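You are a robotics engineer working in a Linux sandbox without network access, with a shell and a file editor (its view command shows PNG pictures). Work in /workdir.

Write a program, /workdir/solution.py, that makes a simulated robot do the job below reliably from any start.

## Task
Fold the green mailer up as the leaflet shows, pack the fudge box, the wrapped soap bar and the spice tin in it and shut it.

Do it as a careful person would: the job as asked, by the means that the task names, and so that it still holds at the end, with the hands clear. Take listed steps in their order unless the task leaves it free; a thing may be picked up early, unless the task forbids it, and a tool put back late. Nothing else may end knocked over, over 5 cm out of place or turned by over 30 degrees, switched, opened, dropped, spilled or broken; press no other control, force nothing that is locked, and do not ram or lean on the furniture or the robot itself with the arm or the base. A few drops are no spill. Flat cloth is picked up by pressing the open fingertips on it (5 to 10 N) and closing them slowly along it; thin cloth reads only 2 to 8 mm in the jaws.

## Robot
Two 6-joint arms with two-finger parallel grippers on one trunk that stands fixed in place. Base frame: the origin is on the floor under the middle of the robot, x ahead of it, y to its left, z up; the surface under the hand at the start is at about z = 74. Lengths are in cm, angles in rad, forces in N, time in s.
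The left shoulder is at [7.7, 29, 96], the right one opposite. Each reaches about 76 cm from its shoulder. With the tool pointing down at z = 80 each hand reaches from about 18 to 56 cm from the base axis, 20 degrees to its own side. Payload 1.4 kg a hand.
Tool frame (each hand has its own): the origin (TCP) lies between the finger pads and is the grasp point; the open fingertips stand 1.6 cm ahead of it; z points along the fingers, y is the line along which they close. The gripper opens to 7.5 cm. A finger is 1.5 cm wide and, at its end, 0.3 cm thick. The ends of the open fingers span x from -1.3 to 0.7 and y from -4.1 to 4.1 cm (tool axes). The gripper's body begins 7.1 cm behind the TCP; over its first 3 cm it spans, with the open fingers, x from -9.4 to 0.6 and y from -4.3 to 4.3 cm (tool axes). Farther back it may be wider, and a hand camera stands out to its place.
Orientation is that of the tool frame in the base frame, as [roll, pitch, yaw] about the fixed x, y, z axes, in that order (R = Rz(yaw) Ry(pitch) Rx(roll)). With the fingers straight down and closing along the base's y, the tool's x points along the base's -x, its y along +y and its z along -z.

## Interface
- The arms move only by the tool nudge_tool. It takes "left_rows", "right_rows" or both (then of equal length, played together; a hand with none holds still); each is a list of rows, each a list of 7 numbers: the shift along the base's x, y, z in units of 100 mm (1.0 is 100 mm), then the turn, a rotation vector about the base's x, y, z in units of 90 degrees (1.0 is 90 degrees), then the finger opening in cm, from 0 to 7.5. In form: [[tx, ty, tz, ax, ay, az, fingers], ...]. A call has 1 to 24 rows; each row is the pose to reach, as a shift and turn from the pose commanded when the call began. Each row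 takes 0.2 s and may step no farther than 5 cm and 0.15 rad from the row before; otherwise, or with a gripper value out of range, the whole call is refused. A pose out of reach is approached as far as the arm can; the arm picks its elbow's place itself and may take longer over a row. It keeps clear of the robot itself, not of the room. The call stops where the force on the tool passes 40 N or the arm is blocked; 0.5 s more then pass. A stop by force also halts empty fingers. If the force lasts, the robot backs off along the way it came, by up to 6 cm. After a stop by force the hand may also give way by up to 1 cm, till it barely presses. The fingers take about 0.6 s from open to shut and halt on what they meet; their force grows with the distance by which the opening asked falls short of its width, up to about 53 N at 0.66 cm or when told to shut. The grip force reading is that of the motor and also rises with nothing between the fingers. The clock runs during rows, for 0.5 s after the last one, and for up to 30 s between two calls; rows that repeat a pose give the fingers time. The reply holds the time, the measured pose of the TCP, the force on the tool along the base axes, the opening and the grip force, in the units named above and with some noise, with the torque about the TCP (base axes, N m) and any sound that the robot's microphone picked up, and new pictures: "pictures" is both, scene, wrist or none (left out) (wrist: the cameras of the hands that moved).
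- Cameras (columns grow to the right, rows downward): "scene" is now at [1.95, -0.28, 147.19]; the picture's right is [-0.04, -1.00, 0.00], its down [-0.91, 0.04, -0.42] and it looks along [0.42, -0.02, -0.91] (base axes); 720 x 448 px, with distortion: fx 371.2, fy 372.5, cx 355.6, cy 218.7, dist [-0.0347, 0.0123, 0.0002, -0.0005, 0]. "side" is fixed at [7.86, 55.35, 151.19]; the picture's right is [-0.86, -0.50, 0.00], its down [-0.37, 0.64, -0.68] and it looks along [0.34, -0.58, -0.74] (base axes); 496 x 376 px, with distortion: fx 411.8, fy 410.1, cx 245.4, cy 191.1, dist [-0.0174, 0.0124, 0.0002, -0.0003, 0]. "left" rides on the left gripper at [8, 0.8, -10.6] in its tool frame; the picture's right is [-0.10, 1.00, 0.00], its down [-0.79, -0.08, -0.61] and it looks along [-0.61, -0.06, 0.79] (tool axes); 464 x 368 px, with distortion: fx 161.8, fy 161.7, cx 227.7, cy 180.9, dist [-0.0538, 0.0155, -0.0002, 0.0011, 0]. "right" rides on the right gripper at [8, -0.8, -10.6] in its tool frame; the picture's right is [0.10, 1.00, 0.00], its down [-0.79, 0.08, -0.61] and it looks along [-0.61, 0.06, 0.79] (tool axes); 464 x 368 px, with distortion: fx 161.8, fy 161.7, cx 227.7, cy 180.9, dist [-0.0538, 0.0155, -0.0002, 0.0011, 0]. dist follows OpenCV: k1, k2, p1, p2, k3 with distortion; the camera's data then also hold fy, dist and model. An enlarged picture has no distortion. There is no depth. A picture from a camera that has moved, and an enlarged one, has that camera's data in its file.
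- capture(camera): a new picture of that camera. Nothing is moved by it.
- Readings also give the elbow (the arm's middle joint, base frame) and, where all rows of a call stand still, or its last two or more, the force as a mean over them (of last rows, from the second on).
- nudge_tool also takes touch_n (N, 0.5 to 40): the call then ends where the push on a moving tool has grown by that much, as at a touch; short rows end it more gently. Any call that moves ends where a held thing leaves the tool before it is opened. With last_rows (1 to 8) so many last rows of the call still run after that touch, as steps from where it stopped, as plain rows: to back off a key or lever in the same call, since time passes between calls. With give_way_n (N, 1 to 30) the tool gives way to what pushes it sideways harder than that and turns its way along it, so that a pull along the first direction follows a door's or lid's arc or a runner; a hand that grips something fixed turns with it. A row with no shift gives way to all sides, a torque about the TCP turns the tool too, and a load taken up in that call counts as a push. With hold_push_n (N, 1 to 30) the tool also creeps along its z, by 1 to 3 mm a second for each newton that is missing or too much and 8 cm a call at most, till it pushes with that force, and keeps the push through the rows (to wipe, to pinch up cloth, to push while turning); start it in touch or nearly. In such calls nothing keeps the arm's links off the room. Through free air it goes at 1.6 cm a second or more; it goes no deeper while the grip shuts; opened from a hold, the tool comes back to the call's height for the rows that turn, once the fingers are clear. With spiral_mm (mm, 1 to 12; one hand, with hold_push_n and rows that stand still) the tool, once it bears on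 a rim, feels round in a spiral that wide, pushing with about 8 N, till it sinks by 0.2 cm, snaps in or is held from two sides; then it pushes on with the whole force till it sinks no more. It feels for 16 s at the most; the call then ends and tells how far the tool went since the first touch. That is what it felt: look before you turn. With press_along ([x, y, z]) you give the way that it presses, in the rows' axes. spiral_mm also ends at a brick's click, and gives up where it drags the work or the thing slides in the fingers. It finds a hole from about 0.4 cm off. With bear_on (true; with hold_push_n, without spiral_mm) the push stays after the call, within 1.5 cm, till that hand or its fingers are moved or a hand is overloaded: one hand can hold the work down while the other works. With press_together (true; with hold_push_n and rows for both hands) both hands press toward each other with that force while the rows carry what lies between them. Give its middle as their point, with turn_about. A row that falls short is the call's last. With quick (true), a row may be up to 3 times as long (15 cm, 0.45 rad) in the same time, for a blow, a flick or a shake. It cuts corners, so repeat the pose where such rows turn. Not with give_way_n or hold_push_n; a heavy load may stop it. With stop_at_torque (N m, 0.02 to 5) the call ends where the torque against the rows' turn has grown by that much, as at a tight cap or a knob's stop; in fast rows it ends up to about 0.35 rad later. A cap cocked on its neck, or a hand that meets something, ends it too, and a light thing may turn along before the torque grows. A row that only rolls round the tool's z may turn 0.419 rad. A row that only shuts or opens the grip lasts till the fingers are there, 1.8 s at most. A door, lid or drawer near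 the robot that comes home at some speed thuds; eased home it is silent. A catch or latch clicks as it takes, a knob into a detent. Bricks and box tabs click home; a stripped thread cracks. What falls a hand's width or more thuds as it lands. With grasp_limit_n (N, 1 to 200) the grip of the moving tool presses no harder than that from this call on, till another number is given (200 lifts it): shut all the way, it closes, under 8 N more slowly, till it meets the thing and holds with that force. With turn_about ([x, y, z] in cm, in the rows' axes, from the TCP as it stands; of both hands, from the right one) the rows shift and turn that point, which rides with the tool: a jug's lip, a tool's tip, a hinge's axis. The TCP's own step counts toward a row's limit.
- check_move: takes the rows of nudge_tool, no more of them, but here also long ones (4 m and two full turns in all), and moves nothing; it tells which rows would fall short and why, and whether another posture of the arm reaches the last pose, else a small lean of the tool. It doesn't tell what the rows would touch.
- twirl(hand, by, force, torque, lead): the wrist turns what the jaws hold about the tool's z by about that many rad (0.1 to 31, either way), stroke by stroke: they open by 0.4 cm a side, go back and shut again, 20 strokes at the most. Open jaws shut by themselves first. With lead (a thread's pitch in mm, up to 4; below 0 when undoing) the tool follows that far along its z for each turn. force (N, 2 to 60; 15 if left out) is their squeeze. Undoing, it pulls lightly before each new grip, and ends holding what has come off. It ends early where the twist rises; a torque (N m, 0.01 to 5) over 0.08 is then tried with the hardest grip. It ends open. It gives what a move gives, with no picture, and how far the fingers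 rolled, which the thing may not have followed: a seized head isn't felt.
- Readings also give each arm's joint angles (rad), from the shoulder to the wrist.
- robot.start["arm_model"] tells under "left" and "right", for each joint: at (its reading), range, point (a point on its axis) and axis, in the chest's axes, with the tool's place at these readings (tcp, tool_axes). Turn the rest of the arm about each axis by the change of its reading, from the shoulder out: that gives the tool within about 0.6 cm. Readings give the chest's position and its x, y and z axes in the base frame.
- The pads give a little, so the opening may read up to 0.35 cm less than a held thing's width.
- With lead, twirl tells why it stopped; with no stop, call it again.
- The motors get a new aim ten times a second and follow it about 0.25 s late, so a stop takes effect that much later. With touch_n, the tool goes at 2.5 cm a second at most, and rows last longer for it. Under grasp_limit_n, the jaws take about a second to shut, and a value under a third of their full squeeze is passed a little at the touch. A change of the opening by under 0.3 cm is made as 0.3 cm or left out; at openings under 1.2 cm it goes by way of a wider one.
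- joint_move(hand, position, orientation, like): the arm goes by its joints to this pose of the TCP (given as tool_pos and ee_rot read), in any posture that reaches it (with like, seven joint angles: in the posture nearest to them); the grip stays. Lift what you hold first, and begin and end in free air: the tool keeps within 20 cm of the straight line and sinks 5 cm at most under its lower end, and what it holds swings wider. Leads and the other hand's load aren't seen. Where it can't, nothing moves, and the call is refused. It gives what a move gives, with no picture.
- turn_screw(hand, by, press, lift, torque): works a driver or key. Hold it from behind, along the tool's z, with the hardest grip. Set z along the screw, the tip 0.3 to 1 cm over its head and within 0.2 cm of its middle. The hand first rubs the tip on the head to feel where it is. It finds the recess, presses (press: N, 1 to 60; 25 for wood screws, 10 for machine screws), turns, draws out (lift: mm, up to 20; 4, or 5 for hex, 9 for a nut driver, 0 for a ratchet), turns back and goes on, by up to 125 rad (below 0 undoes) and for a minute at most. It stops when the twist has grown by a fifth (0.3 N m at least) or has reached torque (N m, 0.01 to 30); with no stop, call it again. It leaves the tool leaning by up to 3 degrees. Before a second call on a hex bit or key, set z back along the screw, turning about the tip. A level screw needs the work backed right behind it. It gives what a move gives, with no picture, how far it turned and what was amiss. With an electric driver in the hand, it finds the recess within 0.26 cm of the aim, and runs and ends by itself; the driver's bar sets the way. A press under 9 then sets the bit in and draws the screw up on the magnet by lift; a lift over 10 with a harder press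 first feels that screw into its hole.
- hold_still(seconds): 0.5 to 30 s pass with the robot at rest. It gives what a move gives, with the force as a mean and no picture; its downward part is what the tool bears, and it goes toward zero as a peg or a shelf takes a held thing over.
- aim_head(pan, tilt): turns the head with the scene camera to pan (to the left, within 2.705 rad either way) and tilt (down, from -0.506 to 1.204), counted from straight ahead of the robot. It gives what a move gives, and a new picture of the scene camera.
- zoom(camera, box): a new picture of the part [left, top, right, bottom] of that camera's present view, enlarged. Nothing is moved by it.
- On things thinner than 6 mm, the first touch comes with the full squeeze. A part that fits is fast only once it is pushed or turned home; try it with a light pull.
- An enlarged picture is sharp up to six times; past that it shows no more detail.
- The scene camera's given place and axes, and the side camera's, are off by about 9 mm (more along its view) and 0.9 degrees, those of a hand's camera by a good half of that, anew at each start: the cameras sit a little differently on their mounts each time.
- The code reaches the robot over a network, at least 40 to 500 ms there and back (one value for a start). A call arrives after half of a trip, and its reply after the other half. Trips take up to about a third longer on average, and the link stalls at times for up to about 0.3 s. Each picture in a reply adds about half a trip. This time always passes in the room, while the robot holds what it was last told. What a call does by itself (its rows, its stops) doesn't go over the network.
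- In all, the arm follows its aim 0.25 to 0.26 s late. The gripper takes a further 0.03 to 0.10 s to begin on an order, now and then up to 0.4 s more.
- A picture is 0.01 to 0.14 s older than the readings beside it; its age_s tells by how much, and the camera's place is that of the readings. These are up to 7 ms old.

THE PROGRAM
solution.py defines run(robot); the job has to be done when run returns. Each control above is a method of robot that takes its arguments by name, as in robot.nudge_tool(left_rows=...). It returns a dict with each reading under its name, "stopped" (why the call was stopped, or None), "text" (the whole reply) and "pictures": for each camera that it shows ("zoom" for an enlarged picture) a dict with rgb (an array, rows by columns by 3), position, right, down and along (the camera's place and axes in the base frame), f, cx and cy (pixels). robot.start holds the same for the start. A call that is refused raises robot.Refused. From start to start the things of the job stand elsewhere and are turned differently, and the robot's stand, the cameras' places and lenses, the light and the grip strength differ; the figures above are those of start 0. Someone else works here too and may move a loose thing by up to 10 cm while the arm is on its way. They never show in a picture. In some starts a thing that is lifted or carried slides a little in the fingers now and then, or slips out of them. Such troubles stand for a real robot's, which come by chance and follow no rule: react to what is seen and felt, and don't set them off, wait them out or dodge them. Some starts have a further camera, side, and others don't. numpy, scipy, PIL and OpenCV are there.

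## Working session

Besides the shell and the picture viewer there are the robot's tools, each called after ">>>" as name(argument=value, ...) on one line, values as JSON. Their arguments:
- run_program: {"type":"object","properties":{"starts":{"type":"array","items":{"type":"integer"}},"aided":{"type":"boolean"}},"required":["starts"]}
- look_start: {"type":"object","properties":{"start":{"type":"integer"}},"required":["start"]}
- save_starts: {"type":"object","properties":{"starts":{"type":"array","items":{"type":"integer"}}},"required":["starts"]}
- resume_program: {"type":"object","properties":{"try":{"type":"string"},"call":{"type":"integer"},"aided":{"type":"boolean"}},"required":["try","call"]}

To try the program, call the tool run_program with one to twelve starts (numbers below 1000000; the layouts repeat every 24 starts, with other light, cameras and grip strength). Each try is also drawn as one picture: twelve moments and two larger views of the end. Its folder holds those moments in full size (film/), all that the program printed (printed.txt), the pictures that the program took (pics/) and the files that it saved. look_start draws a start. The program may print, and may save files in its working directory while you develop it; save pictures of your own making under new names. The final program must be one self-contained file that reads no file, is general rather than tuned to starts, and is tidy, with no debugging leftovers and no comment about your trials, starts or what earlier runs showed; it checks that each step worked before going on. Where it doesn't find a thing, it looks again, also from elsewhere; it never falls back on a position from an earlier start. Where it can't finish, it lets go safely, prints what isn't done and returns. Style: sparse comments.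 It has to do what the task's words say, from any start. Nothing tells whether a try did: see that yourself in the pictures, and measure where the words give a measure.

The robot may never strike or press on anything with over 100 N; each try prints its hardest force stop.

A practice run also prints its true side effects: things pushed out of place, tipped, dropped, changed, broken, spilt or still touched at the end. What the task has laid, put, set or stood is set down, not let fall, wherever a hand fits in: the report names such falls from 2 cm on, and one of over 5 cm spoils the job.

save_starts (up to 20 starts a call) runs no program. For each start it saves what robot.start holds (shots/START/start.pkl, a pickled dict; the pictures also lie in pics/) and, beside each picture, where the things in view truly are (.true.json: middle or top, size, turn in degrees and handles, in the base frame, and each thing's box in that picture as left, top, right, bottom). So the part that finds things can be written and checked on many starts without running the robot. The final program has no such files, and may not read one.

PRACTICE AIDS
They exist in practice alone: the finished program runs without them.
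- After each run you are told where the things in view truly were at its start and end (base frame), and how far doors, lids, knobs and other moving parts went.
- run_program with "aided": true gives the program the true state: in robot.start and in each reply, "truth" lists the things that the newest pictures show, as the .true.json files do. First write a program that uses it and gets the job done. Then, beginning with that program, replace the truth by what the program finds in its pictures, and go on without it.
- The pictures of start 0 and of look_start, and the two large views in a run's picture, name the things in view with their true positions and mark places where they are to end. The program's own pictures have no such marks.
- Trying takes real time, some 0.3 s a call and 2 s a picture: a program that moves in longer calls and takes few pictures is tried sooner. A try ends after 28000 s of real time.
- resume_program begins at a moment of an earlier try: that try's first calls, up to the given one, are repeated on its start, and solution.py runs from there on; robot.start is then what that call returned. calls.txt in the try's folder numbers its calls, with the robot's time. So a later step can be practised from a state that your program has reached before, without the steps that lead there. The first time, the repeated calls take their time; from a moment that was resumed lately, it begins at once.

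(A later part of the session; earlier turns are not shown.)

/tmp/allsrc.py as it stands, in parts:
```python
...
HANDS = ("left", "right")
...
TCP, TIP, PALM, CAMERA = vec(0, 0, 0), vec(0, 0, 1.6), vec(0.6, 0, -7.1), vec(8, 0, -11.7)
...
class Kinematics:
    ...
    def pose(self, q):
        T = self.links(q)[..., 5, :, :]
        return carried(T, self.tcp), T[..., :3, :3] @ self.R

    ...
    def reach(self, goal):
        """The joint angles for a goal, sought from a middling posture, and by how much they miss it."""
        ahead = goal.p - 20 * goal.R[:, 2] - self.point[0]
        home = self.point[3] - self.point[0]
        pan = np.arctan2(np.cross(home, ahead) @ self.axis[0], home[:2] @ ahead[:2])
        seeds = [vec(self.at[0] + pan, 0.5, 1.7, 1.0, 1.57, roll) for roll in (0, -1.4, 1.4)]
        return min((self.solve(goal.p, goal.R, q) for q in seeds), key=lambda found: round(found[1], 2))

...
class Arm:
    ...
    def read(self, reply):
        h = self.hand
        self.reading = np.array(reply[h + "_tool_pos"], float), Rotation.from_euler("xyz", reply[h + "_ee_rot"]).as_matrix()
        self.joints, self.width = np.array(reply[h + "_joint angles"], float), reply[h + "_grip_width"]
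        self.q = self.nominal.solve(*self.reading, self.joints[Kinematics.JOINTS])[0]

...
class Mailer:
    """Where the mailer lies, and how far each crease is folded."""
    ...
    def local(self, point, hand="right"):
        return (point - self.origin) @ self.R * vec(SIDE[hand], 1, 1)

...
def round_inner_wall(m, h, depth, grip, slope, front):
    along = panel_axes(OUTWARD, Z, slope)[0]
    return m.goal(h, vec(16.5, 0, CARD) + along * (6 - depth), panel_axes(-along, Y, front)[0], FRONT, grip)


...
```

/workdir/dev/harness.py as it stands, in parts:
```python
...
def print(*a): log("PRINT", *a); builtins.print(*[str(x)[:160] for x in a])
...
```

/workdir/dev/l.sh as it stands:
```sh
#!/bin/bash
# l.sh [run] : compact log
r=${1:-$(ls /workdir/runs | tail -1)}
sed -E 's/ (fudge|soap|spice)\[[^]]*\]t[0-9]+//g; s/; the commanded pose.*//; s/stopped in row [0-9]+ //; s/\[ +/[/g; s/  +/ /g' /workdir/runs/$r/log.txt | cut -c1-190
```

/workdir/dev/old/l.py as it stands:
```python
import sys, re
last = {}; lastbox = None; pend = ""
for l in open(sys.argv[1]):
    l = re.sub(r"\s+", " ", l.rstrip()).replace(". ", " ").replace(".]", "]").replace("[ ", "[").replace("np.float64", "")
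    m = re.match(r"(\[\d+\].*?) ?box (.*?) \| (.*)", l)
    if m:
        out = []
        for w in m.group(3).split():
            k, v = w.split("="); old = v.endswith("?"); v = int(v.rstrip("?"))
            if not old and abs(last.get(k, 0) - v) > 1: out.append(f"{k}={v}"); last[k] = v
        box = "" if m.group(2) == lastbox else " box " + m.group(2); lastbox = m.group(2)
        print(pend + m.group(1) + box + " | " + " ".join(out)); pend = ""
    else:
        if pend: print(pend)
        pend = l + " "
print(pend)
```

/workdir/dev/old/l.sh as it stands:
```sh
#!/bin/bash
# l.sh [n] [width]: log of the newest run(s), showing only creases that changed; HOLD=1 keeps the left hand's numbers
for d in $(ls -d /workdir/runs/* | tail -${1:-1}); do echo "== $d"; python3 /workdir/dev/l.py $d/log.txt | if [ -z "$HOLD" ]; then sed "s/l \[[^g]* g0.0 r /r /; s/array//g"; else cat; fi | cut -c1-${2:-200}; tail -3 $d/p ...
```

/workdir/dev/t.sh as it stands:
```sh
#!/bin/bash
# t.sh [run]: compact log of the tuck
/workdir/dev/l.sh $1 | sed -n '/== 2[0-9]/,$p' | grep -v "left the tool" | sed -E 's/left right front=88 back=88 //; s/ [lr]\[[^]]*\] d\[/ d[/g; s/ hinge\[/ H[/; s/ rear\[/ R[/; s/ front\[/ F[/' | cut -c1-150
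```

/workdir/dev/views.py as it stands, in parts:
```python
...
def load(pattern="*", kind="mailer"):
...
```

```bash
cd /workdir; dev/l.sh 108_start317 | sed -n '/^edge/p;/^== 2 /,$p' | grep -v "^ \[[0-9]*\] | *$" | cut -c1-150 | awk '/^== 4/{n++} n<=2' | tail -75
```

```text
 [91] l[20.2 -2.9 1.4] d[-0.1 0.2 0.1] g0.2 r[15.1 -9. 1.5] d[-0.1 0.2 0. ] g0.2 | LI=40
 [93] l[20.7 -5.1 1.4] d[-0.4 0.7 0.5] g0.2 r[14.7 -11. 1.6] d[0. 0.5 0.2] g0.2 | box(33.0,0.2,1) back=13 RI=44
 [94] l[17.9 0.4 1.6] d[-0.1 0.4 0.3] g2.5 r[17.9 0.4 1.6] d[-0. 0.4 0.2] g2.5 | box(33.5,0.2,1) base=14 LI=37 RI=40
 [95] l[23.7 0.4 7.5] d[-0.1 -0.4 -0.1] g3.9 r[23.6 0.5 7.5] d[-0.1 -0.5 -0.1] g3.9 | 
LOOK[97] (33.6,0.2,1) s0.91 base=14 front=6 back=14 LO=-4 LT=19 LI=19 RT=19 RI=19
== 3 raise_back () call 97 t 190
 [98] l[6.2 -3.3 10.1] d[0.2 0.3 0.2] g0.0 | 
 [99] l[5.7 -3.1 2.2] d[-0. 0.5 0.1] g0.0 | base=7
 [100] l[5.6 -3.1 0. ] d[-0.1 0.6 0.3] g0.0 | base=0 LO=0 RO=-0
LOOK[101] (33.3,0.2,1) s0.97 front=5 back=14 LT=19 LI=20 RT=20 RI=21
 [102] r[16.7 18.7 6. ] d[-0.2 0.2 0.5] g0.0 | 
 [103] r[10.5 19.2 0.4] d[-1.5 -0.3 1.1] g0.0 | box(33.6,0.4,3)
 [104] r[10.2 19.4 0.7] d[-1.2 -0.5 0.8] g0.0 l[5.6 -2.7 0. ] d[-0.1 0.4 0.3] g0.0 | RW=3
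 [105] r[8.3 15.3 7.7] d[-1.2 0.1 1.3] g0.0 l[5.7 -2.5 0. ] d[-0.2 0.3 0.3] g0.0 | box(34.0,0.6,6) back=37 lid=5 RW=41
 [106] r[7.4 8.5 12.1] d[-0.9 0.4 0.6] g0.0 l[5.8 -2.5 0.1] d[-0.3 0.2 0.2] g0.0 | back=84 RW=20
 [107] r[6.8 6.2 12.8] d[-0.3 -2.5 0.2] g0.0 l[5.7 -2.5 0.1] d[-0.3 0.2 0.2] g0.0 | back=97 lid=-0 flap=-6
 [108] l[5.7 -2.6 0. ] d[-0.2 0.3 0.3] g0.0 | 
 [109] r[18.2 16.6 12.6] d[-0.2 -0.1 0.6] g0.0 | back=45
 [111] l[6.1 -2.8 10.2] d[0.3 -0. 0. ] g0.0 | 
LOOK[113] (34.2,0.7,6) s0.92 front=5 back=47 LO=-5 LT=19 LI=19 RT=19 RI=19
== 4 fold_front () call 113 t 232
 [114] l[9.4 -2.8 8.9] d[-0.1 0.5 0.1] g0.0 r[9.3 -2.8 8.8] d[-0. 0.5 0.2] g0.0 | 
 [115] l[8.4 -1.8 2. ] d[-0.2 0.6 0.2] g0.0 r[8.2 -1.5 2.2] d[-0.1 0.4 0.1] g0.0 | 
 [116] l[8.1 -1.3 0.2] d[-0.3 0.5 0.1] g0.0 r[8. -1.3 0.3] d[-0.2 0.5 -0. ] g0.0 | 
 [117] l[7.9 -0.8 0.2] d[-1.5 2.3 0.1] g0.0 r[8.6 -0.5 0.3] d[0.6 1.8 0. ] g0.0 | box(34.4,0.5,7)
 [118] l[3.9 5.4 0.4] d[1.1 -1.5 -0.1] g0.0 r[10.7 3.5 0.3] d[-0.1 -0.2 -0. ] g0.0 | box(38.2,-1.0,7) back=41
 [119] l[3.5 6.4 0.3] d[0.1 -0.2 0. ] g0.0 r[11.7 5.9 0.4] d[0.2 -0.5 -0.1] g0.0 | box(39.5,-1.4,10)
 [120] l[2.9 7.4 0.2] d[-0.7 1.1 0.1] g0.0 r[13.1 7.7 0.4] d[0.3 -0.3 -0.1] g0.0 | box(40.6,-1.8,12)
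 [121] l[2.8 7.5 0.2] d[-0.6 1.2 0.1] g0.0 r[13.1 7.8 0.3] d[0.2 -0.4 -0. ] g0.0 | 
 [122] l[2.1 9. 0.4] d[0.1 -0.3 -0.1] g0.0 r[13.3 7.8 0.4] d[-0. -0.6 -0.1] g0.0 | box(40.9,-2.0,10)
 [123] l[3.6 7.5 9. ] d[0.1 0.1 0.1] g0.0 r[14.6 6.1 9.2] d[0.1 0. -0. ] g0.0 | 
LOOK[125] (41.1,-2.0,11) s0.92 front=4 back=44 LO=-5 LT=19 LI=20 RT=18 RI=18 RW=5 ERR back:44/40
 [126] l[9.3 -2.7 8.9] d[0. 0.4 0.1] g0.0 r[9.2 -2.7 8.9] d[0.1 0.3 0.2] g0.0 | 
 [127] l[8. -1.6 2.3] d[0.1 0.5 -0.1] g0.0 r[8.3 -1.7 2. ] d[-0.1 0.6 0.3] g0.0 | 
 [128] l[7.8 -1.2 0.3] d[0. 0.4 0. ] g0.0 r[7.9 -0.9 0.4] d[-0.1 0.1 -0.1] g0.0 | 
 [129] l[7.8 -1. 0.2] d[-1.2 1.7 0.1] g0.0 r[8.2 -0.8 0.3] d[0.7 0.5 0. ] g0.0 | 
 [130] l[5.8 1.8 0.3] d[-0.4 0.3 0. ] g0.0 r[9.9 0.4 0.3] d[0.1 -0.1 -0. ] g0.0 | box(42.8,-3.3,7)
 [131] l[5.1 3.1 0.4] d[0.3 -0.5 -0.1] g0.0 r[10. 0.4 0.4] d[-0.1 -0.6 -0.1] g0.0 | 
 [132] l[6.9 1.6 8.9] d[0. 0.3 0.2] g0.0 r[11.3 -1.3 9.1] d[-0. -0.1 0.1] g0.0 | 
LOOK[134] (43.2,-3.3,6) s0.93 front=5 back=44 LO=-5 LT=19 LI=20 RT=18 RI=18 RW=6 ERR back:44/40
 [135] l[7. 1.5 9.8] d[0.1 0.2 -0. ] g0.0 | flap=-1
 [136] l[4.7 1.6 2. ] d[-0.1 0.1 0.2] g0.0 | 
 [137] l[4.5 1.9 -0.3] d[-0.5 -0.2 0.6] g0.0 | 
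LOOK[138] (43.0,-3.4,6) s0.92 front=5 back=43 lid=-5 LT=19 LI=21 RT=19 RI=20 RW=6 ERR back:43/40
 [139] r[5. -10.3 8.3] d[-0. 0.3 0.2] g7.5 | 
 [140] r[5.1 -10.4 2.7] d[-0.1 0.4 0.2] g7.5 | 
 [141] r[5.1 -10.4 1.3] d[-0.1 0.4 0.2] g7.5 | 
 >>[142] (left hand): the force on the tool passed its limit at 40 N (the readings are from after the stop)
 [142] r[4.4 -8. 1.8] d[0. 0. 0.] g7.5 l[3.9 2.3 0.4] d[-0. 0. 0.] g0.0 | 
PRINT fold_front was stopped: (left hand): the force on the tool passed its limit at 40 N (the readings are from after the stop)
 [143] r[4.4 -8. 1.8] d[0. 0. 0.] g7.5 | 
 [144] r[6.5 -10.7 9.4] d[-0.1 0.2 -0.2] g7.5 | 
 [145] l[3.4 2.4 0.7] d[0.5 -0.1 -0.3] g2.0 | 
 [146] l[6.9 1.2 6.9] d[-0.5 0.9 1.1] g2.0 | box(42.0,-2.2,7)
 [147] l[4.6 1.7 8.8] d[-0.7 0.6 0.6] g2.0 | 
LOOK[151] (42.2,-2.2,7) s0.92 front=5 back=44 lid=-4 LT=18 LI=20 RT=18 RI=18 RW=7 ERR back:44/40
== 4 fold_front () call 151 t 316
 [152] l[7.1 1.4 9.8] d[-0. 0.3 0. ] g0.0 | 
 [153] l[4.9 1.4 2.1] d[-0.2 0.3 0.1] g0.0 | 
 [154] l[4.4 1.8 -0.2] d[-0.4 -0.1 0.5] g0.0 | 
LOOK[155] (42.1,-2.2,7) s0.93 front=4 back=43 lid=-5 LT=19 LI=21 RT=18 RI=20 RW=7 ERR back:43/40
 [156] r[5. -10.3 8.3] d[0. 0.2 0.2] g7.5 | 
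 [157] r[5.1 -10.5 2.7] d[-0.1 0.4 0.3] g7.5 | 
 [158] r[5. -10.4 1.3] d[-0. 0.4 0.2] g7.5 | 
 [159] r[4.5 -7.8 1.9] d[0.5 -0.5 -0.4] g7.5 l[4.6 1.5 -0.4] d[-0.6 0.3 0.7] g0.0 | front=4
 [160] r[3.9 -2.5 7.5] d[1.1 -4.4 -2.7] g7.5 l[4.6 1.5 -0.4] d[-0.6 0.3 0.7] g0.0 | 
 [161] r[4.2 -2.6 8.2] d[0.8 -2.7 -1.8] g6.7 l[4.5 1.7 -0.3] d[-0.5 0.2 0.6] g0.0 | 
 [162] r[4.6 -0.2 7.6] d[0.4 -3.6 -2.1] g5.0 l[4.6 1.6 -0.3] d[-0.6 0.2 0.6] g0.0 | 
 [163] r[5. 0.7 5.8] d[0. -2.6 -1. ] g4.0 l[4.5 1.6 -0.4] d[-0.6 0.2 0.7] g0.0 | 
 [164] r[5.4 0.9 3.2] d[-0.4 -1. 0.2] g4.0 l[4.5 1.7 -0.3] d[-0.5 0.2 0.6] g0.0 | 
 [165] l[4.5 1.8 -0.3] d[-0.6 0.1 0.6] g0.0 | 
 [166] r[6.5 -1. 0.5] d[-1.5 1.4 2.2] g4.0 | 
 [167] r[5.2 -5.2 13.6] d[-0.2 -0.3 -0.1] g5.4 | 
 [169] l[7.1 1.7 9.6] d[-0. 0.1 0.2] g0.0 | 
LOOK[171] (42.2,-2.2,7) s0.93 front=5 back=44 lid=-4 LO=-4 LT=18 LI=20 RT=18 RI=19 RW=7 ERR back:44/40
```

```bash
cd /workdir; ls runs/108_start312 | head -50 | tr '\n' ' '; sed -n 90,95p runs/108_start312/calls.txt | cut -c1-300; dev/l.sh 108_start320 | grep -B4 -A1 ">>.*force" | cut -c1-170; dev/l.sh 108_start319 | grep -B4 -A1 ">>.*force" | cut -c1-170;  dev/l.sh 108_start314 | grep -B5 -A1 -E ">>.*(force|blocked)" | cut -c1-170
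```

```text
calls.txt ck1.pkl ck11.pkl ck12.pkl ck13.pkl ck14.pkl ck15.pkl ck16.pkl ck18.pkl ck19.pkl ck2.pkl ck20.pkl ck20_509.pkl ck20_518.pkl ck20_526.pkl ck2_103.pkl ck2_120.pkl ck2_137.pkl ck3.pkl ck4.pkl ck5.pkl ck6.pkl ck7.pkl ck8.pkl ck9.pkl film film.png log.txt pics printed.txt solution.py views.pkl 90 137.8 s nudge_tool
91 140.0 s nudge_tool
92 141.2 s nudge_tool
93 142.3 s nudge_tool
94 143.7 s nudge_tool
95 145.9 s nudge_tool
 [67] l[19.7 0.2 9. ] d[-0.2 -0.2 0.3] g7.5 r[19.7 -0.3 8.9] d[-0.3 0.3 0.4] g7.5 | 
LOOK[69] (43.5,0.4,9) s0.98 LT=20 LI=19 RT=20 RI=22
== 2 start_creases () call 69 t 106
 [71] l[21.6 0.2 6.3] d[0.1 -0.2 0.2] g7.5 r[22.4 4.3 2.4] d[-0.1 -0.1 -1.1] g7.5 | 
 >>[72] (right hand): the force on the tool passed its limit at 40 N (the readings are from after the stop)
 [72] l[18.8 -0.3 2.6] d[-0. 0. 0.] g7.5 r[20.3 3.6 2.9] d[0. 0. 0.] g7.5 | 
--
 [77] r[20.5 6. 7.6] d[0.1 0.4 0.2] g7.5 | 
LOOK[81] (43.5,0.4,9) s0.98 LT=20 LI=19 RT=20 RI=22
== 2 start_creases () call 81 t 132
 [83] l[21.5 0.1 6.4] d[0.2 -0.1 -0. ] g7.5 r[22.5 4.6 2.4] d[-0.1 -0.4 -1.1] g7.5 | 
 >>[84] (right hand): the force on the tool passed its limit at 40 N (the readings are from after the stop)
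 [84] l[20.6 -0.3 4.6] d[-0. 0. 0.] g7.5 r[22.2 4.5 3.1] d[0. 0. 0.] g7.5 | 
--
LOOK[140] (42.4,0.3,4) s0.92 front=8 back=40 LT=20 LI=20 RT=19 RI=22
 [141] r[5.2 -10.1 8.2] d[-0.2 0.3 0.3] g7.5 | 
 [142] r[5.1 -10. 2.7] d[-0.1 0.1 0.2] g7.5 | 
 [143] r[5.1 -10. 1.4] d[-0.1 0.1 0. ] g7.5 | 
 >>[144] (left hand): the force on the tool passed its limit at 40 N (the readings are from after the stop)
 [144] r[4.9 -8.1 1.6] d[0. 0. 0.] g7.5 l[4. 1.8 0.4] d[-0. 0. 0.] g0.0 | 
LOOK[130] (39.1,-0.1,-1) s0.93 front=12 back=40 LT=19 LI=18 RT=20 RI=22 ERR LW:1/18
 [131] r[5.2 -9.8 8.3] d[-0.2 0.1 0.1] g7.5 | 
 [132] r[5.2 -9.7 2.9] d[-0.2 0.1 0.1] g7.5 | 
 [133] r[5.3 -9.8 1.4] d[-0.3 0.1 0.1] g7.5 | 
 >>[134] (left hand): the force on the tool passed its limit at 40 N (the readings are from after the stop)
 [134] r[4.8 -7.7 1.7] d[0. 0. 0.] g7.5 l[4.3 1.6 0.4] d[-0. 0. 0.] g0.0 | box(39.2,-0.4,-1)
 [194] r[6.6 -5. 8.6] d[-0.1 0.2 0.3] g0.0 | 
 [195] r[6.7 -1. 2. ] d[-0.2 0.2 0.1] g0.0 | 
 [196] r[6.3 -0.3 0.2] d[0.2 0.6 0.1] g0.0 | 
LOOK[197] (39.1,3.7,-7) s0.96 front=79 back=64 LT=18 LI=19 LFE=-37 LBE=-10 LW=19 RT=19 RI=20 RFE=86 RBE=86 ERR RFE:86/94
 [198] l[15.8 9.3 -0.3] d[-0.2 -0.4 -0.6] g0.0 | 
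 >>[199] (left hand): the force on the tool passed its limit at 40 N (the readings are from after the stop)
 [199] l[14.6 9.1 0.7] d[-0. 0. 0.] g0.0 | 
--
 [282] l[9.6 2.4 1. ] d[0.1 0.5 0.4] g0.2 | back=92 lid=-5 RW=-3
LOOK[283] (39.5,3.9,-8) s0.87 front=89 back=88 LO=36 LT=16 LI=10 LFE=93 LBE=86 LW=21 RO=88 RT=16 RI=88 RFE=85 RBE=86 ERR back:88/92 RFE:85/94
 [284] r[7.8 3.1 4.1] d[0.3 0. 0.1] g4.5 | RI=114
 [285] r[8.4 2.5 2.3] d[-0.2 0.6 0.8] g3.8 | RI=136
 >>[286] (right hand): the held thing left the tool
 >>[287] (left hand): the arm was blocked
 [287] r[8.7 2.6 2.2] d[0. 0. 0.] g2.4 | RT=27 RI=134 RFE=90
```

```bash
cd /workdir; for r in runs/103_start* runs/108_start* runs/095_start*; do b=$(basename $r); echo "$b $(grep -h ^edge $r/log.txt | cut -c1-10) | $(dev/l.sh $b | sed -n '/^== 2 /,/^== 3 /p' | grep -E 'front=' | grep -v LOOK | head -1 | sed -E 's/.*\|//' | cut -c1-60) | $(dev/l.sh $b | sed -n '/^== 4 /,/^== 5 /p' | grep -E 'r\[.* g7.5' | sed -n '3,5p' | sed -E 's/ g7.5.*\|//; s/^ \[[0-9]+\]//' | tr '\n' ' ' | cut -c1-170)"; done; dev/l.sh 108_start317 | sed -n '/^== 2 /,/^== 3 /p' | head -8
```

```text
103_start1 edge 16.30 |  box(30.5,0.3,-0) base=6 front=9 back=3 lid=3 LO=-4 LI=43 RO |  r[5.2 -10.1 1.4] d[-0.2 0.1 0. ]   r[4.7 -7.7 1.7] d[0.3 -0.4 -0.2]   r[4.7 -6.6 4.4] d[0.3 -0.2 0.1] front=35 
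103_start14 edge 17.28 |  box(30.6,0.1,-0) base=6 front=11 back=3 lid=3 LO=-4 LT=3 LI |  r[5.2 -9.9 1.5] d[-0.2 0.1 0. ]   r[4.9 -7.5 1.7] d[0.1 -0.5 -0.3]   r[4.9 -6.5 4.1] d[0.1 -0.3 0.2] front=33 
103_start17 edge 15.96 |  box(30.2,-1.9,0) base=6 front=10 back=3 LO=-5 LI=44 RO=-4 R |  r[5.3 -10.1 1.3] d[-0.3 0.2 0.1]   r[4.8 -7.7 1.6] d[0.2 -0.3 -0.1]   r[4.9 -6.5 4.3] d[0.1 -0.3 0.1] front=37 
103_start19 edge 19.74 |  box(30.9,-0.2,0) base=6 front=13 back=3 LO=-3 LT=4 LI=40 RT |  r[5.2 -10. 1.4] d[-0.2 0.3 0. ]   r[4.8 -7.2 1.5] d[0.2 -0.7 -0.1]   r[4.8 -6. 4.1] d[0.2 -0.7 -0. ] front=38 
103_start28 edge 20.75 |  box(31.0,0.3,-0) base=5 front=10 LO=-5 LT=2 LI=45 RO=-5 RT= |  r[5.3 -10. 1.4] d[-0.3 0.1 0.1]   r[4.8 -7.4 1.7] d[0.2 -0.7 -0.2]   r[4.8 -6.1 4.7] d[0.2 -0.8 -0.1] front=39 
103_start6 edge 14.94 |  box(30.8,-0.3,-0) base=5 front=12 LO=-4 LT=4 LI=42 RO=-4 RI |  r[5.3 -9.9 1.4] d[-0.3 0.1 0.1]   r[4.8 -7.5 1.8] d[0.2 -0.5 -0.3]   r[4.8 -6.5 4.1] d[0.2 -0.2 0.2] front=34 
108_start312 edge 20.75 |  box(30.4,-0.1,0) base=6 front=10 back=3 LO=-4 LI=42 RO=-3 R |  r[5.2 -9.9 1.4] d[-0.2 0.1 0.1]   r[5. -7.3 1.6] d[-0. -0.7 -0.1]   r[5. -6.1 4.3] d[-0. -0.7 -0.1] front=38 
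108_start314 edge 23.0  |  box(31.2,1.0,0) base=6 front=11 back=3 lid=3 LO=-3 LT=3 LI= |  r[5.3 -9.9 1.4] d[-0.3 0.1 0.1]   r[5.1 -7.4 1.6] d[-0.1 -0.5 -0.1]   r[5. -6.4 3.9] d[-0. -0.3 0.3] front=34 
108_start315 edge 22.75 |  box(31.4,-0.2,0) base=6 front=11 back=3 LO=-5 LT=2 LI=45 RO |  r[5.1 -10. 1.4] d[-0.1 0.2 0.1]   r[4.9 -7.6 1.7] d[0.1 -0.5 -0.3]   r[4.9 -6.5 4.3] d[0.1 -0.3 0.1] front=34 
108_start317 edge 27.5  |  box(35.7,0.3,-1) base=5 front=7 LO=-3 LI=42 RO=-4 RT=2 RI=4 |  r[5.1 -10.4 1.3] d[-0.1 0.4 0.2]   r[4.4 -8. 1.8] d[0. 0. 0.]   r[4.4 -8. 1.8] d[0. 0. 0.]  
108_start319 edge 23.0  |  box(31.6,-0.2,-1) base=6 front=13 back=3 lid=3 LO=-3 LI=41  |  r[5.3 -9.8 1.4] d[-0.3 0.1 0.1]   r[4.8 -7.7 1.7] d[0. 0. 0.] box(39.2,-0.4,-1)  r[4.8 -7.7 1.7] d[-0. 0. 0.]  
108_start320 edge 27.75 |  box(36.1,0.2,1) base=5 front=10 LT=3 LI=40 RO=-3 RT=2 RI=43 |  r[5.1 -10. 1.4] d[-0.1 0.1 0. ]   r[4.9 -8.1 1.6] d[0. 0. 0.]   r[5. -8.1 1.6] d[-0.1 0.1 0. ]  
095_start26 edge 23.0  |  box(31.6,1.2,0) base=6 front=12 back=3 LO=-3 LT=3 LI=43 RO= |  r[5.2 -9.9 1.4] d[-0.2 0.1 0.1]   r[5. -7.5 1.7] d[-0. -0.5 -0.3]   r[5. -6.4 4. ] d[0. -0.3 0.2] front=33 
095_start28 edge 20.75 |  box(30.7,3.2,-1) base=5 front=12 LO=-3 LI=43 RO=-3 RT=3 RI= |  r[5.2 -9.9 1.4] d[-0.2 0.1 0.1]   r[4.8 -7.3 1.8] d[0.2 -0.7 -0.4]   r[4.8 -6.1 4.4] d[0.2 -0.7 -0.1] front=37 
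095_start29 edge 27.75 |  box(36.3,-0.1,-0) base=5 front=14 back=3 LT=2 LI=41 RT=2 RI |  r[5. -10. 1.3] d[0. 0.4 0.1]   r[4.6 -7.3 1.4] d[0.4 -0.5 0. ]   r[4.6 -6.1 3.9] d[0.4 -0.5 0. ] front=37 
095_start30 edge 15.01 |  box(30.7,-0.0,0) base=7 front=12 back=3 lid=3 LO=-4 LI=41 R |  r[5.2 -10. 1.4] d[-0.2 0.2 0. ]   r[4.8 -7.5 1.8] d[0.2 -0.5 -0.4]   r[4.8 -6.5 4.2] d[0.2 -0.3 0.1] front=34 
== 2 start_creases () call 83 t 147
 [84] l[21.8 0.2 6.3] d[-0.1 -0.2 0.1] g7.5 r[23.1 6.9 4.9] d[0.1 0.2 -0.6] g7.5 | 
 [85] l[17.6 0.2 2.2] d[-0.2 -0.2 -0.4] g7.5 r[18.6 1.5 2.4] d[-1.2 -1.5 -0.5] g7.5 | 
 [86] l[17.4 0.4 1.8] d[0.1 -0.4 0.1] g0.2 r[17.6 0.9 2.5] d[-0.2 -0.9 -0.7] g0.2 | LT=6 LI=51 RT=6 RI=51
 [88] l[20.1 -2. 1.7] d[-0. -0.8 -0.2] g0.2 r[15.2 -7.9 1.9] d[-0.1 -1. -0.4] g0.2 | box(35.7,0.3,-1) base=5 front=7 LO=-3 LI=42 RO=-4 RT=2 RI=44
 [89] l[20.3 -2.4 1.7] d[-0.2 -0.3 -0.2] g3.0 r[15.3 -8.3 1.9] d[-0.3 -0.5 -0.4] g3.0 | box(35.0,0.2,1) base=0 LT=2 LI=37 RI=40
 [90] l[20.3 -3.9 1.4] d[-0.2 1.2 0.1] g3.0 r[14.8 -10.1 1.4] d[0.3 1.3 0.1] g3.0 | 
 [91] l[20.2 -2.9 1.4] d[-0.1 0.2 0.1] g0.2 r[15.1 -9. 1.5] d[-0.1 0.2 0. ] g0.2 | LI=40
```

```bash
cd /workdir; dev/l.sh 108_start312 | sed -n '/^== 20 /,$p' | sed -E 's/left right front=88 back=88 //; s/ hinge\[/ H[/; s/ rear\[/ R[/; s/ front\[/ F[/' | cut -c1-150 | head -40;  dev/l.sh 108_start312 | grep -B6 -A3 "out of reach" | cut -c1-170 | head -14
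```

```text
== 20 bend_flap ('right',) call 501 t 1020
 [502] r[1.4 5.2 25.3] d[0.1 0.3 -0. ] g7.5 | H[5.8 17.2] R[8.7 26.6] F[1.7 24. ]
 [503] r[1.8 6. 20.2] d[-0.3 0. 0. ] g7.5 | H[5.8 17.2] R[9.6 21.2] F[2.4 19.2]
 [504] r[1.6 5.7 20. ] d[-0.1 0.2 0.2] g0.2 | box(39.6,0.3,0) lid=5 flap=5 H[5.8 17.3] R[5.8 20. ] F[5.6 20. ]
 [505] r[1.5 7.5 17. ] d[0.1 -0. -0.2] g0.2 | base=11 lid=1 flap=93 H[10.3 16.9] R[7.5 17.1] F[7.5 16.9]
 [506] r[1.3 4.4 13. ] d[0.2 0.3 0.7] g7.0 | base=0 lid=8 flap=45 H[5.1 17.1] R[7. 15.4] F[1.9 10.6]
 [507] r[1.5 -1.9 20. ] d[0. 0. 0.1] g7.0 | box(38.6,0.1,-2) lid=2 H[5.3 17.2] R[0.5 22.4] F[-4.4 17.5]
LOOK[509] (38.5,0.1,-2) s0.80 lid=7 flap=41 LW=69 RW=67
== 20 bend_flap ('right',) call 509 t 1042
 [511] r[1.7 1.5 21.6] d[-0.2 0.1 0.2] g7.5 | H[5. 17.2] R[3.2 24.9] F[-0.3 18.3]
 [512] r[1.7 4.5 19.4] d[-0.2 -0.3 -0.2] g7.5 | H[5. 17.2] R[6.6 22.5] F[2.3 16.4]
 [513] r[1.6 2.8 19.4] d[-0.1 -0.1 -0. ] g0.2 | box(38.3,0.1,-3) flap=42 H[4.6 17.2] R[2.9 19.5] F[2.7 19.3]
 [514] r[1.4 7.5 16.7] d[0.1 0. 0.1] g0.2 | base=15 lid=-3 flap=100 H[10.5 16.4] R[7.5 16.8] F[7.4 16.6]
 [515] r[1.3 5. 13.1] d[0.2 -0.2 0.1] g7.0 | base=0 flap=46 H[5.7 17.2] R[7.5 15.6] F[2.5 10.6]
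 [516] r[1.5 -1.9 19.9] d[-0. 0. 0.1] g7.0 | lid=2 flap=44 H[5.1 17.2] R[0.6 22.4] F[-4.4 17.4]
LOOK[518] (38.3,0.0,-2) s0.81 lid=5 flap=41 LW=69 RW=67
== 20 bend_flap ('right',) call 518 t 1068
 [519] r[1.5 1.3 21.8] d[0. 0.3 0.3] g7.5 | H[5.4 17.2] R[3.1 25.1] F[-0.6 18.6]
 [520] r[1.7 4.5 19. ] d[-0.2 -0.2 0.3] g7.5 | H[5.4 17.2] R[6.8 22. ] F[2.2 16. ]
 [521] r[1.5 3.2 19.3] d[-0. -0.2 0.1] g0.2 | box(38.0,-0.1,-2) H[4.9 17.2] R[3.3 19.4] F[3.1 19.3]
 [522] r[1.4 7.5 16.6] d[0.1 -0. 0.2] g0.2 | base=14 lid=-3 flap=100 H[10.3 16.4] R[7.5 16.7] F[7.5 16.5]
 [523] r[1.3 4.9 13.1] d[0.2 -0. 0.1] g7.1 | base=0 lid=-0 flap=46 H[5.6 17.2] R[7.4 15.6] F[2.3 10.6]
 [524] r[1.5 -1.9 19.7] d[-0. 0. 0.3] g7.0 | H[5.1 17.2] R[0.6 22.2] F[-4.4 17.3]
LOOK[526] (38.1,-0.1,-3) s0.77 lid=6 flap=41 LW=68 RW=67
== 20 bend_flap ('right',) call 526 t 1091
 [527] r[1.8 1.4 21.6] d[-0.3 0.2 0.4] g7.5 | H[5.3 17.2] R[3.2 24.8] F[-0.5 18.4]
 [528] r[1.8 4.7 19.5] d[-0.3 -0.4 -0.2] g7.5 | H[5.3 17.2] R[6.9 22.5] F[2.4 16.5]
 [529] r[1.4 3.1 19.6] d[0.1 -0.2 -0.1] g0.2 | flap=42 H[4.9 17.2] R[3.2 19.6] F[3. 19.5]
 [530] r[1.4 7.5 16.6] d[0.1 -0. 0.2] g0.2 | base=16 lid=-3 flap=101 H[10.6 16.4] R[7.5 16.7] F[7.5 16.5]
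 [531] r[1.3 4.9 13.1] d[0.2 -0. 0.1] g7.1 | base=0 lid=-0 flap=48 H[5.6 17.2] R[7.4 15.6] F[2.4 10.5]
 [532] r[1.5 -1.9 19.8] d[0. -0. 0.2] g7.0 | flap=46 H[5.1 17.2] R[0.6 22.3] F[-4.4 17.3]
LOOK[534] (37.8,-0.1,-2) s0.80 lid=5 flap=43 LW=69 RW=67
PRINT NOT FINISHED the flap isn't bent
PRINT steps 1 2 2 2 2 3 4 5 6 7 8 9 11 12 13 14 15 16 18 19 20 20 20 20 t 1114
 [364] r[9.5 2.8 2.4] d[0. -0.1 -0. ] g3.5 | 
 [365] r[9.5 3. 2.2] d[0.1 0.1 -0.2] g0.8 | 
LOOK[366] (38.8,0.3,3) s0.94 right front=88 back=88 LO=31 LT=15 LI=16 LFE=91 LBE=84 LW=15
 [367] l[13.9 -1.8 13.8] d[-0.3 0.4 0.3] g0.0 | 
 [368] l[12.8 0.6 12.1] d[-0. 0.4 0.4] g0.0 | 
 [369] l[12.9 0.9 12.3] d[-0.1 0.1 0.2] g0.0 | box(39.2,0.3,3) back=87 LW=-3
 >>[371] right hand out of reach, approached as far as the arm can: row 1 (row 1: the arm can't take that pose from this posture; short by 0.0 cm and 0.105 rad)
 [371] r[9.5 3.1 2.4] d[0. 0. 0.] g3.0 | 
PRINT push_wing_back was stopped: out of reach
 [372] r[9.5 3.1 2.4] d[0. 0. 0.] g5.0 | 
 [373] r[10.7 -4.7 4.8] d[-1.2 1.8 2.8] g5.0 | box(37.3,-0.3,0)
 [374] r[10.6 1.3 8.2] d[-1.1 1.9 3.2] g5.0 | 
```

```bash
cd /workdir; grep -A24 "def bend_flap" runs/103_start1/solution.py | sed -n 13,25p; for r in runs/108_start3{14,15,19,20}; do echo $r; dev/t.sh $(basename $r) | sed -n '/== 20/,/== 21/p' | grep -E "g7.[01]|g0.2 . base|LOOK" | cut -c1-110; done
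```

```text
        self.go({h: round_flap(start + 8, 7.5, 8, 8)})
        self.one(h, [round_flap(start + 4, 7.5, more=4)], 2.5)
        self.one(h, [round_flap(start, grip) for grip in (2, 0)], 1, 3)
        self.one(h, [round_flap(fold, 0, press=4.5) for fold in (10, 25, 40, 55, 70, 82) if fold > start or fold > 80], 1.5)
        end = 93 + (np.clip(58 - m["flap"], 0, 8) if m["flap"] > 35 else 0)
        self.one(h, [behind_flap(-24, 82, 75, 2, 2.9, 6), behind_flap(-24, end, 52, 6, 2.9, 6)], 1.2, 2)
        self.one(h, [behind_flap(*args) for args in ((-18, 85, 48, 7, 3), (-10, 68, 45, 7, 3.2), (-5, 54, 45, 7, 5), (-5, 48, 45, 7, 8))], 1.5)
        self.m = m.folded({"flap": 62})

    def swing_lid(self, to):
        """Sweeps both wings in between loosely held jaws and leads the lid to that tilt."""
        m = self.square_up()
        start = lid_tilt(m)
runs/108_start314
 [507] d[0.3 0.6 0.7] g7.0 | lid=-6 flap=130 H[9.5 17.2] R[6.7 15.4] F[1.6 10.6]
 [508] d[-0.1 -0.1 0.2] g7.0 | flap=67 H[9.8 17.1] R[0.7 22.3] F[-4.3 17.4]
LOOK[510] (43.3,0.5,-0) s0.80 lid=-4 flap=66 LW=69 RW=68
runs/108_start315
 [472] d[0.2 -0.1 -0.3] g0.2 | base=11 lid=1 flap=93 H[10.5 16.9] R[7.5 17.2] F[7.5 17. ]
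 [473] d[0.1 0.2 0.2] g7.1 | base=6 lid=-2 flap=121 H[9.5 17.1] R[7.1 16. ] F[2.1 11.1]
 [474] d[0.1 0. 0.2] g7.0 | base=0 lid=2 flap=61 H[7. 17.2] R[0.6 22.3] F[-4.4 17.4]
LOOK[476] (41.4,0.3,-0) s0.80 lid=4 flap=61 LW=69 RW=67
runs/108_start319
 [481] d[0.4 -0.1 -0.5] g0.2 | base=9 lid=1 flap=92 H[10.3 17. ] R[7.5 17.4] F[7.5 17.2]
 [482] d[0.4 -0.3 -0.9] g7.0 | base=4 lid=-3 flap=100 H[9.6 17.1] R[7.5 17.1] F[2.6 12. ]
 [483] d[-0.3 -0.1 0.2] g7.0 | base=0 back=91 lid=1 flap=51 RW=68 H[7. 17.2] R[0.7 22.3] F[-4.2 17.3]
LOOK[485] (42.4,-0.7,-4) s0.74 lid=12 flap=16 LW=60 RW=61 ERR lid:12/2
 [490] d[-0.1 0.9 1.7] g7.0 | base=14 flap=143 H[9.6 16.6] R[6.5 14.3] F[1.3 9.7]
 [491] d[-0.1 -0.1 0.3] g7.0 | base=0 lid=1 flap=74 H[5.1 17.2] R[0.7 22.2] F[-4.2 17.3]
LOOK[493] (42.0,-0.5,-3) s0.82 flap=74 LW=67 RW=68
runs/108_start320
 [504] d[0.3 0. -0.3] g0.2 | base=12 lid=1 flap=94 H[10.5 16.8] R[7.5 17.2] F[7.4 17. ]
 [505] d[0.3 0.1 -0.1] g7.1 | base=6 lid=-2 flap=116 H[9.7 17. ] R[7.2 16.4] F[2.2 11.4]
 [506] d[-0. 0. -0.1] g7.0 | base=0 lid=2 flap=59 H[6.8 17.2] R[0.6 22.6] F[-4.4 17.6]
LOOK[508] (41.3,0.1,0) s0.80 lid=4 flap=58 LW=69 RW=68
```

```bash
cd /workdir; cat > /tmp/ik2.py <<'E'
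exec(open('/tmp/allsrc.py').read())
import pickle
np.set_printoptions(precision=2,suppress=True,linewidth=200)
st=pickle.load(open('shots/8/start.pkl','rb'))
for h in HANDS:
  kin=Kinematics(st['arm_model'][h],np.array(st['chest position']))
  print(kin.low,kin.high)
  for x,y,t in ((43.5,0.4,9),(43.5,0.4,0),(40,0,9),(43.5,0.4,-9),(46,0,10)):
    m=Mailer([x,y,t])
    for args in ((-2,7.5,50,-12),(4.2,7.5,58,-12)):
        g=round_inner_wall(m,h,*args); q,miss=kin.reach(g); p,R=kin.pose(q)
        print(h,x,y,t,args,q,round(miss,2),m.local(p+R@TIP,h))
E
python3 /tmp/ik2.py; grep -h offsets runs/108_start3{17,20}/log.txt | sed -E 's/residuals.*mm;//'
```

```text
[-2.58 -1.54  0.03 -1.54  0.03 -2.06] [3.02 2.06 3.05 1.54 3.11 2.06]
left 43.5 0.4 9 (-2, 7.5, 50, -12) [-0.09  0.8   1.58  0.98  0.88 -0.09] 0.0 [21.64 -0.    6.43]
left 43.5 0.4 9 (4.2, 7.5, 58, -12) [0.05 0.88 1.59 0.79 0.99 0.12] 0.0 [17.45 -0.    1.83]
left 43.5 0.4 0 (-2, 7.5, 50, -12) [-0.06  1.03  1.16  1.27  0.91 -0.25] 0.0 [21.64 -0.    6.43]
left 43.5 0.4 0 (4.2, 7.5, 58, -12) [ 0.07  1.05  1.25  1.05  1.01 -0.05] 0.0 [17.45 -0.    1.83]
left 40 0 9 (-2, 7.5, 50, -12) [-0.09  0.7   1.79  0.88  0.87 -0.09] 0.0 [21.64 -0.    6.43]
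left 40 0 9 (4.2, 7.5, 58, -12) [0.07 0.77 1.8  0.67 0.99 0.14] 0.0 [17.45 -0.    1.83]
left 43.5 0.4 -9 (-2, 7.5, 50, -12) [-0.02  1.47  0.35  1.5   0.95 -0.38] 7.53 [22.49  4.68  2.3 ]
left 43.5 0.4 -9 (4.2, 7.5, 58, -12) [ 0.1   1.29  0.75  1.37  1.04 -0.2 ] 0.0 [17.45 -0.    1.83]
left 46 0 10 (-2, 7.5, 50, -12) [-0.08  0.86  1.47  1.    0.87 -0.05] 0.0 [21.64 -0.    6.43]
left 46 0 10 (4.2, 7.5, 58, -12) [0.06 0.94 1.47 0.84 0.99 0.14] 0.0 [17.45 -0.    1.83]
[-2.58 -1.54  0.03 -1.54  0.03 -2.06] [3.02 2.06 3.05 1.54 3.11 2.06]
right 43.5 0.4 9 (-2, 7.5, 50, -12) [-0.01  1.46  0.35  1.5   0.94 -0.37] 7.29 [22.43  4.75  2.85]
right 43.5 0.4 9 (4.2, 7.5, 58, -12) [ 0.11  1.3   0.75  1.37  1.04 -0.18] 0.0 [17.45 -0.    1.83]
right 43.5 0.4 0 (-2, 7.5, 50, -12) [-0.05  1.02  1.17  1.26  0.9  -0.23] 0.0 [21.64 -0.    6.43]
right 43.5 0.4 0 (4.2, 7.5, 58, -12) [ 0.09  1.05  1.25  1.04  1.01 -0.03] 0.0 [17.45 -0.    1.83]
right 40 0 9 (-2, 7.5, 50, -12) [-0.02  1.12  0.98  1.44  0.95 -0.38] 0.0 [21.64 -0.    6.43]
right 40 0 9 (4.2, 7.5, 58, -12) [ 0.11  1.1   1.14  1.17  1.04 -0.18] 0.0 [17.45 -0.    1.83]
right 43.5 0.4 -9 (-2, 7.5, 50, -12) [-0.07  0.8   1.59  0.96  0.87 -0.07] 0.0 [21.64 -0.    6.43]
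right 43.5 0.4 -9 (4.2, 7.5, 58, -12) [0.07 0.87 1.59 0.78 0.99 0.14] 0.0 [17.45 -0.    1.83]
right 46 0 10 (-2, 7.5, 50, -12) [-0.01  1.72  0.35  1.5   0.95 -0.38] 10.68 [20.77 -4.43 -7.92]
right 46 0 10 (4.2, 7.5, 58, -12) [ 0.1   1.7   0.35  1.5   1.04 -0.2 ] 4.06 [17.1  -4.56 -7.24]
   left  offsets [ 0.4 -0.   0.2  0.2  0.1 -5.4]
   right  offsets [-0.6  0.7  0.1 -1.3  0.2  1.1]
   left  offsets [ 0.2 -0.5  0.7  3.   1.2  3.3]
   right  offsets [ 0.3  0.3  0.5 -1.4  1.9 -0.1]
```

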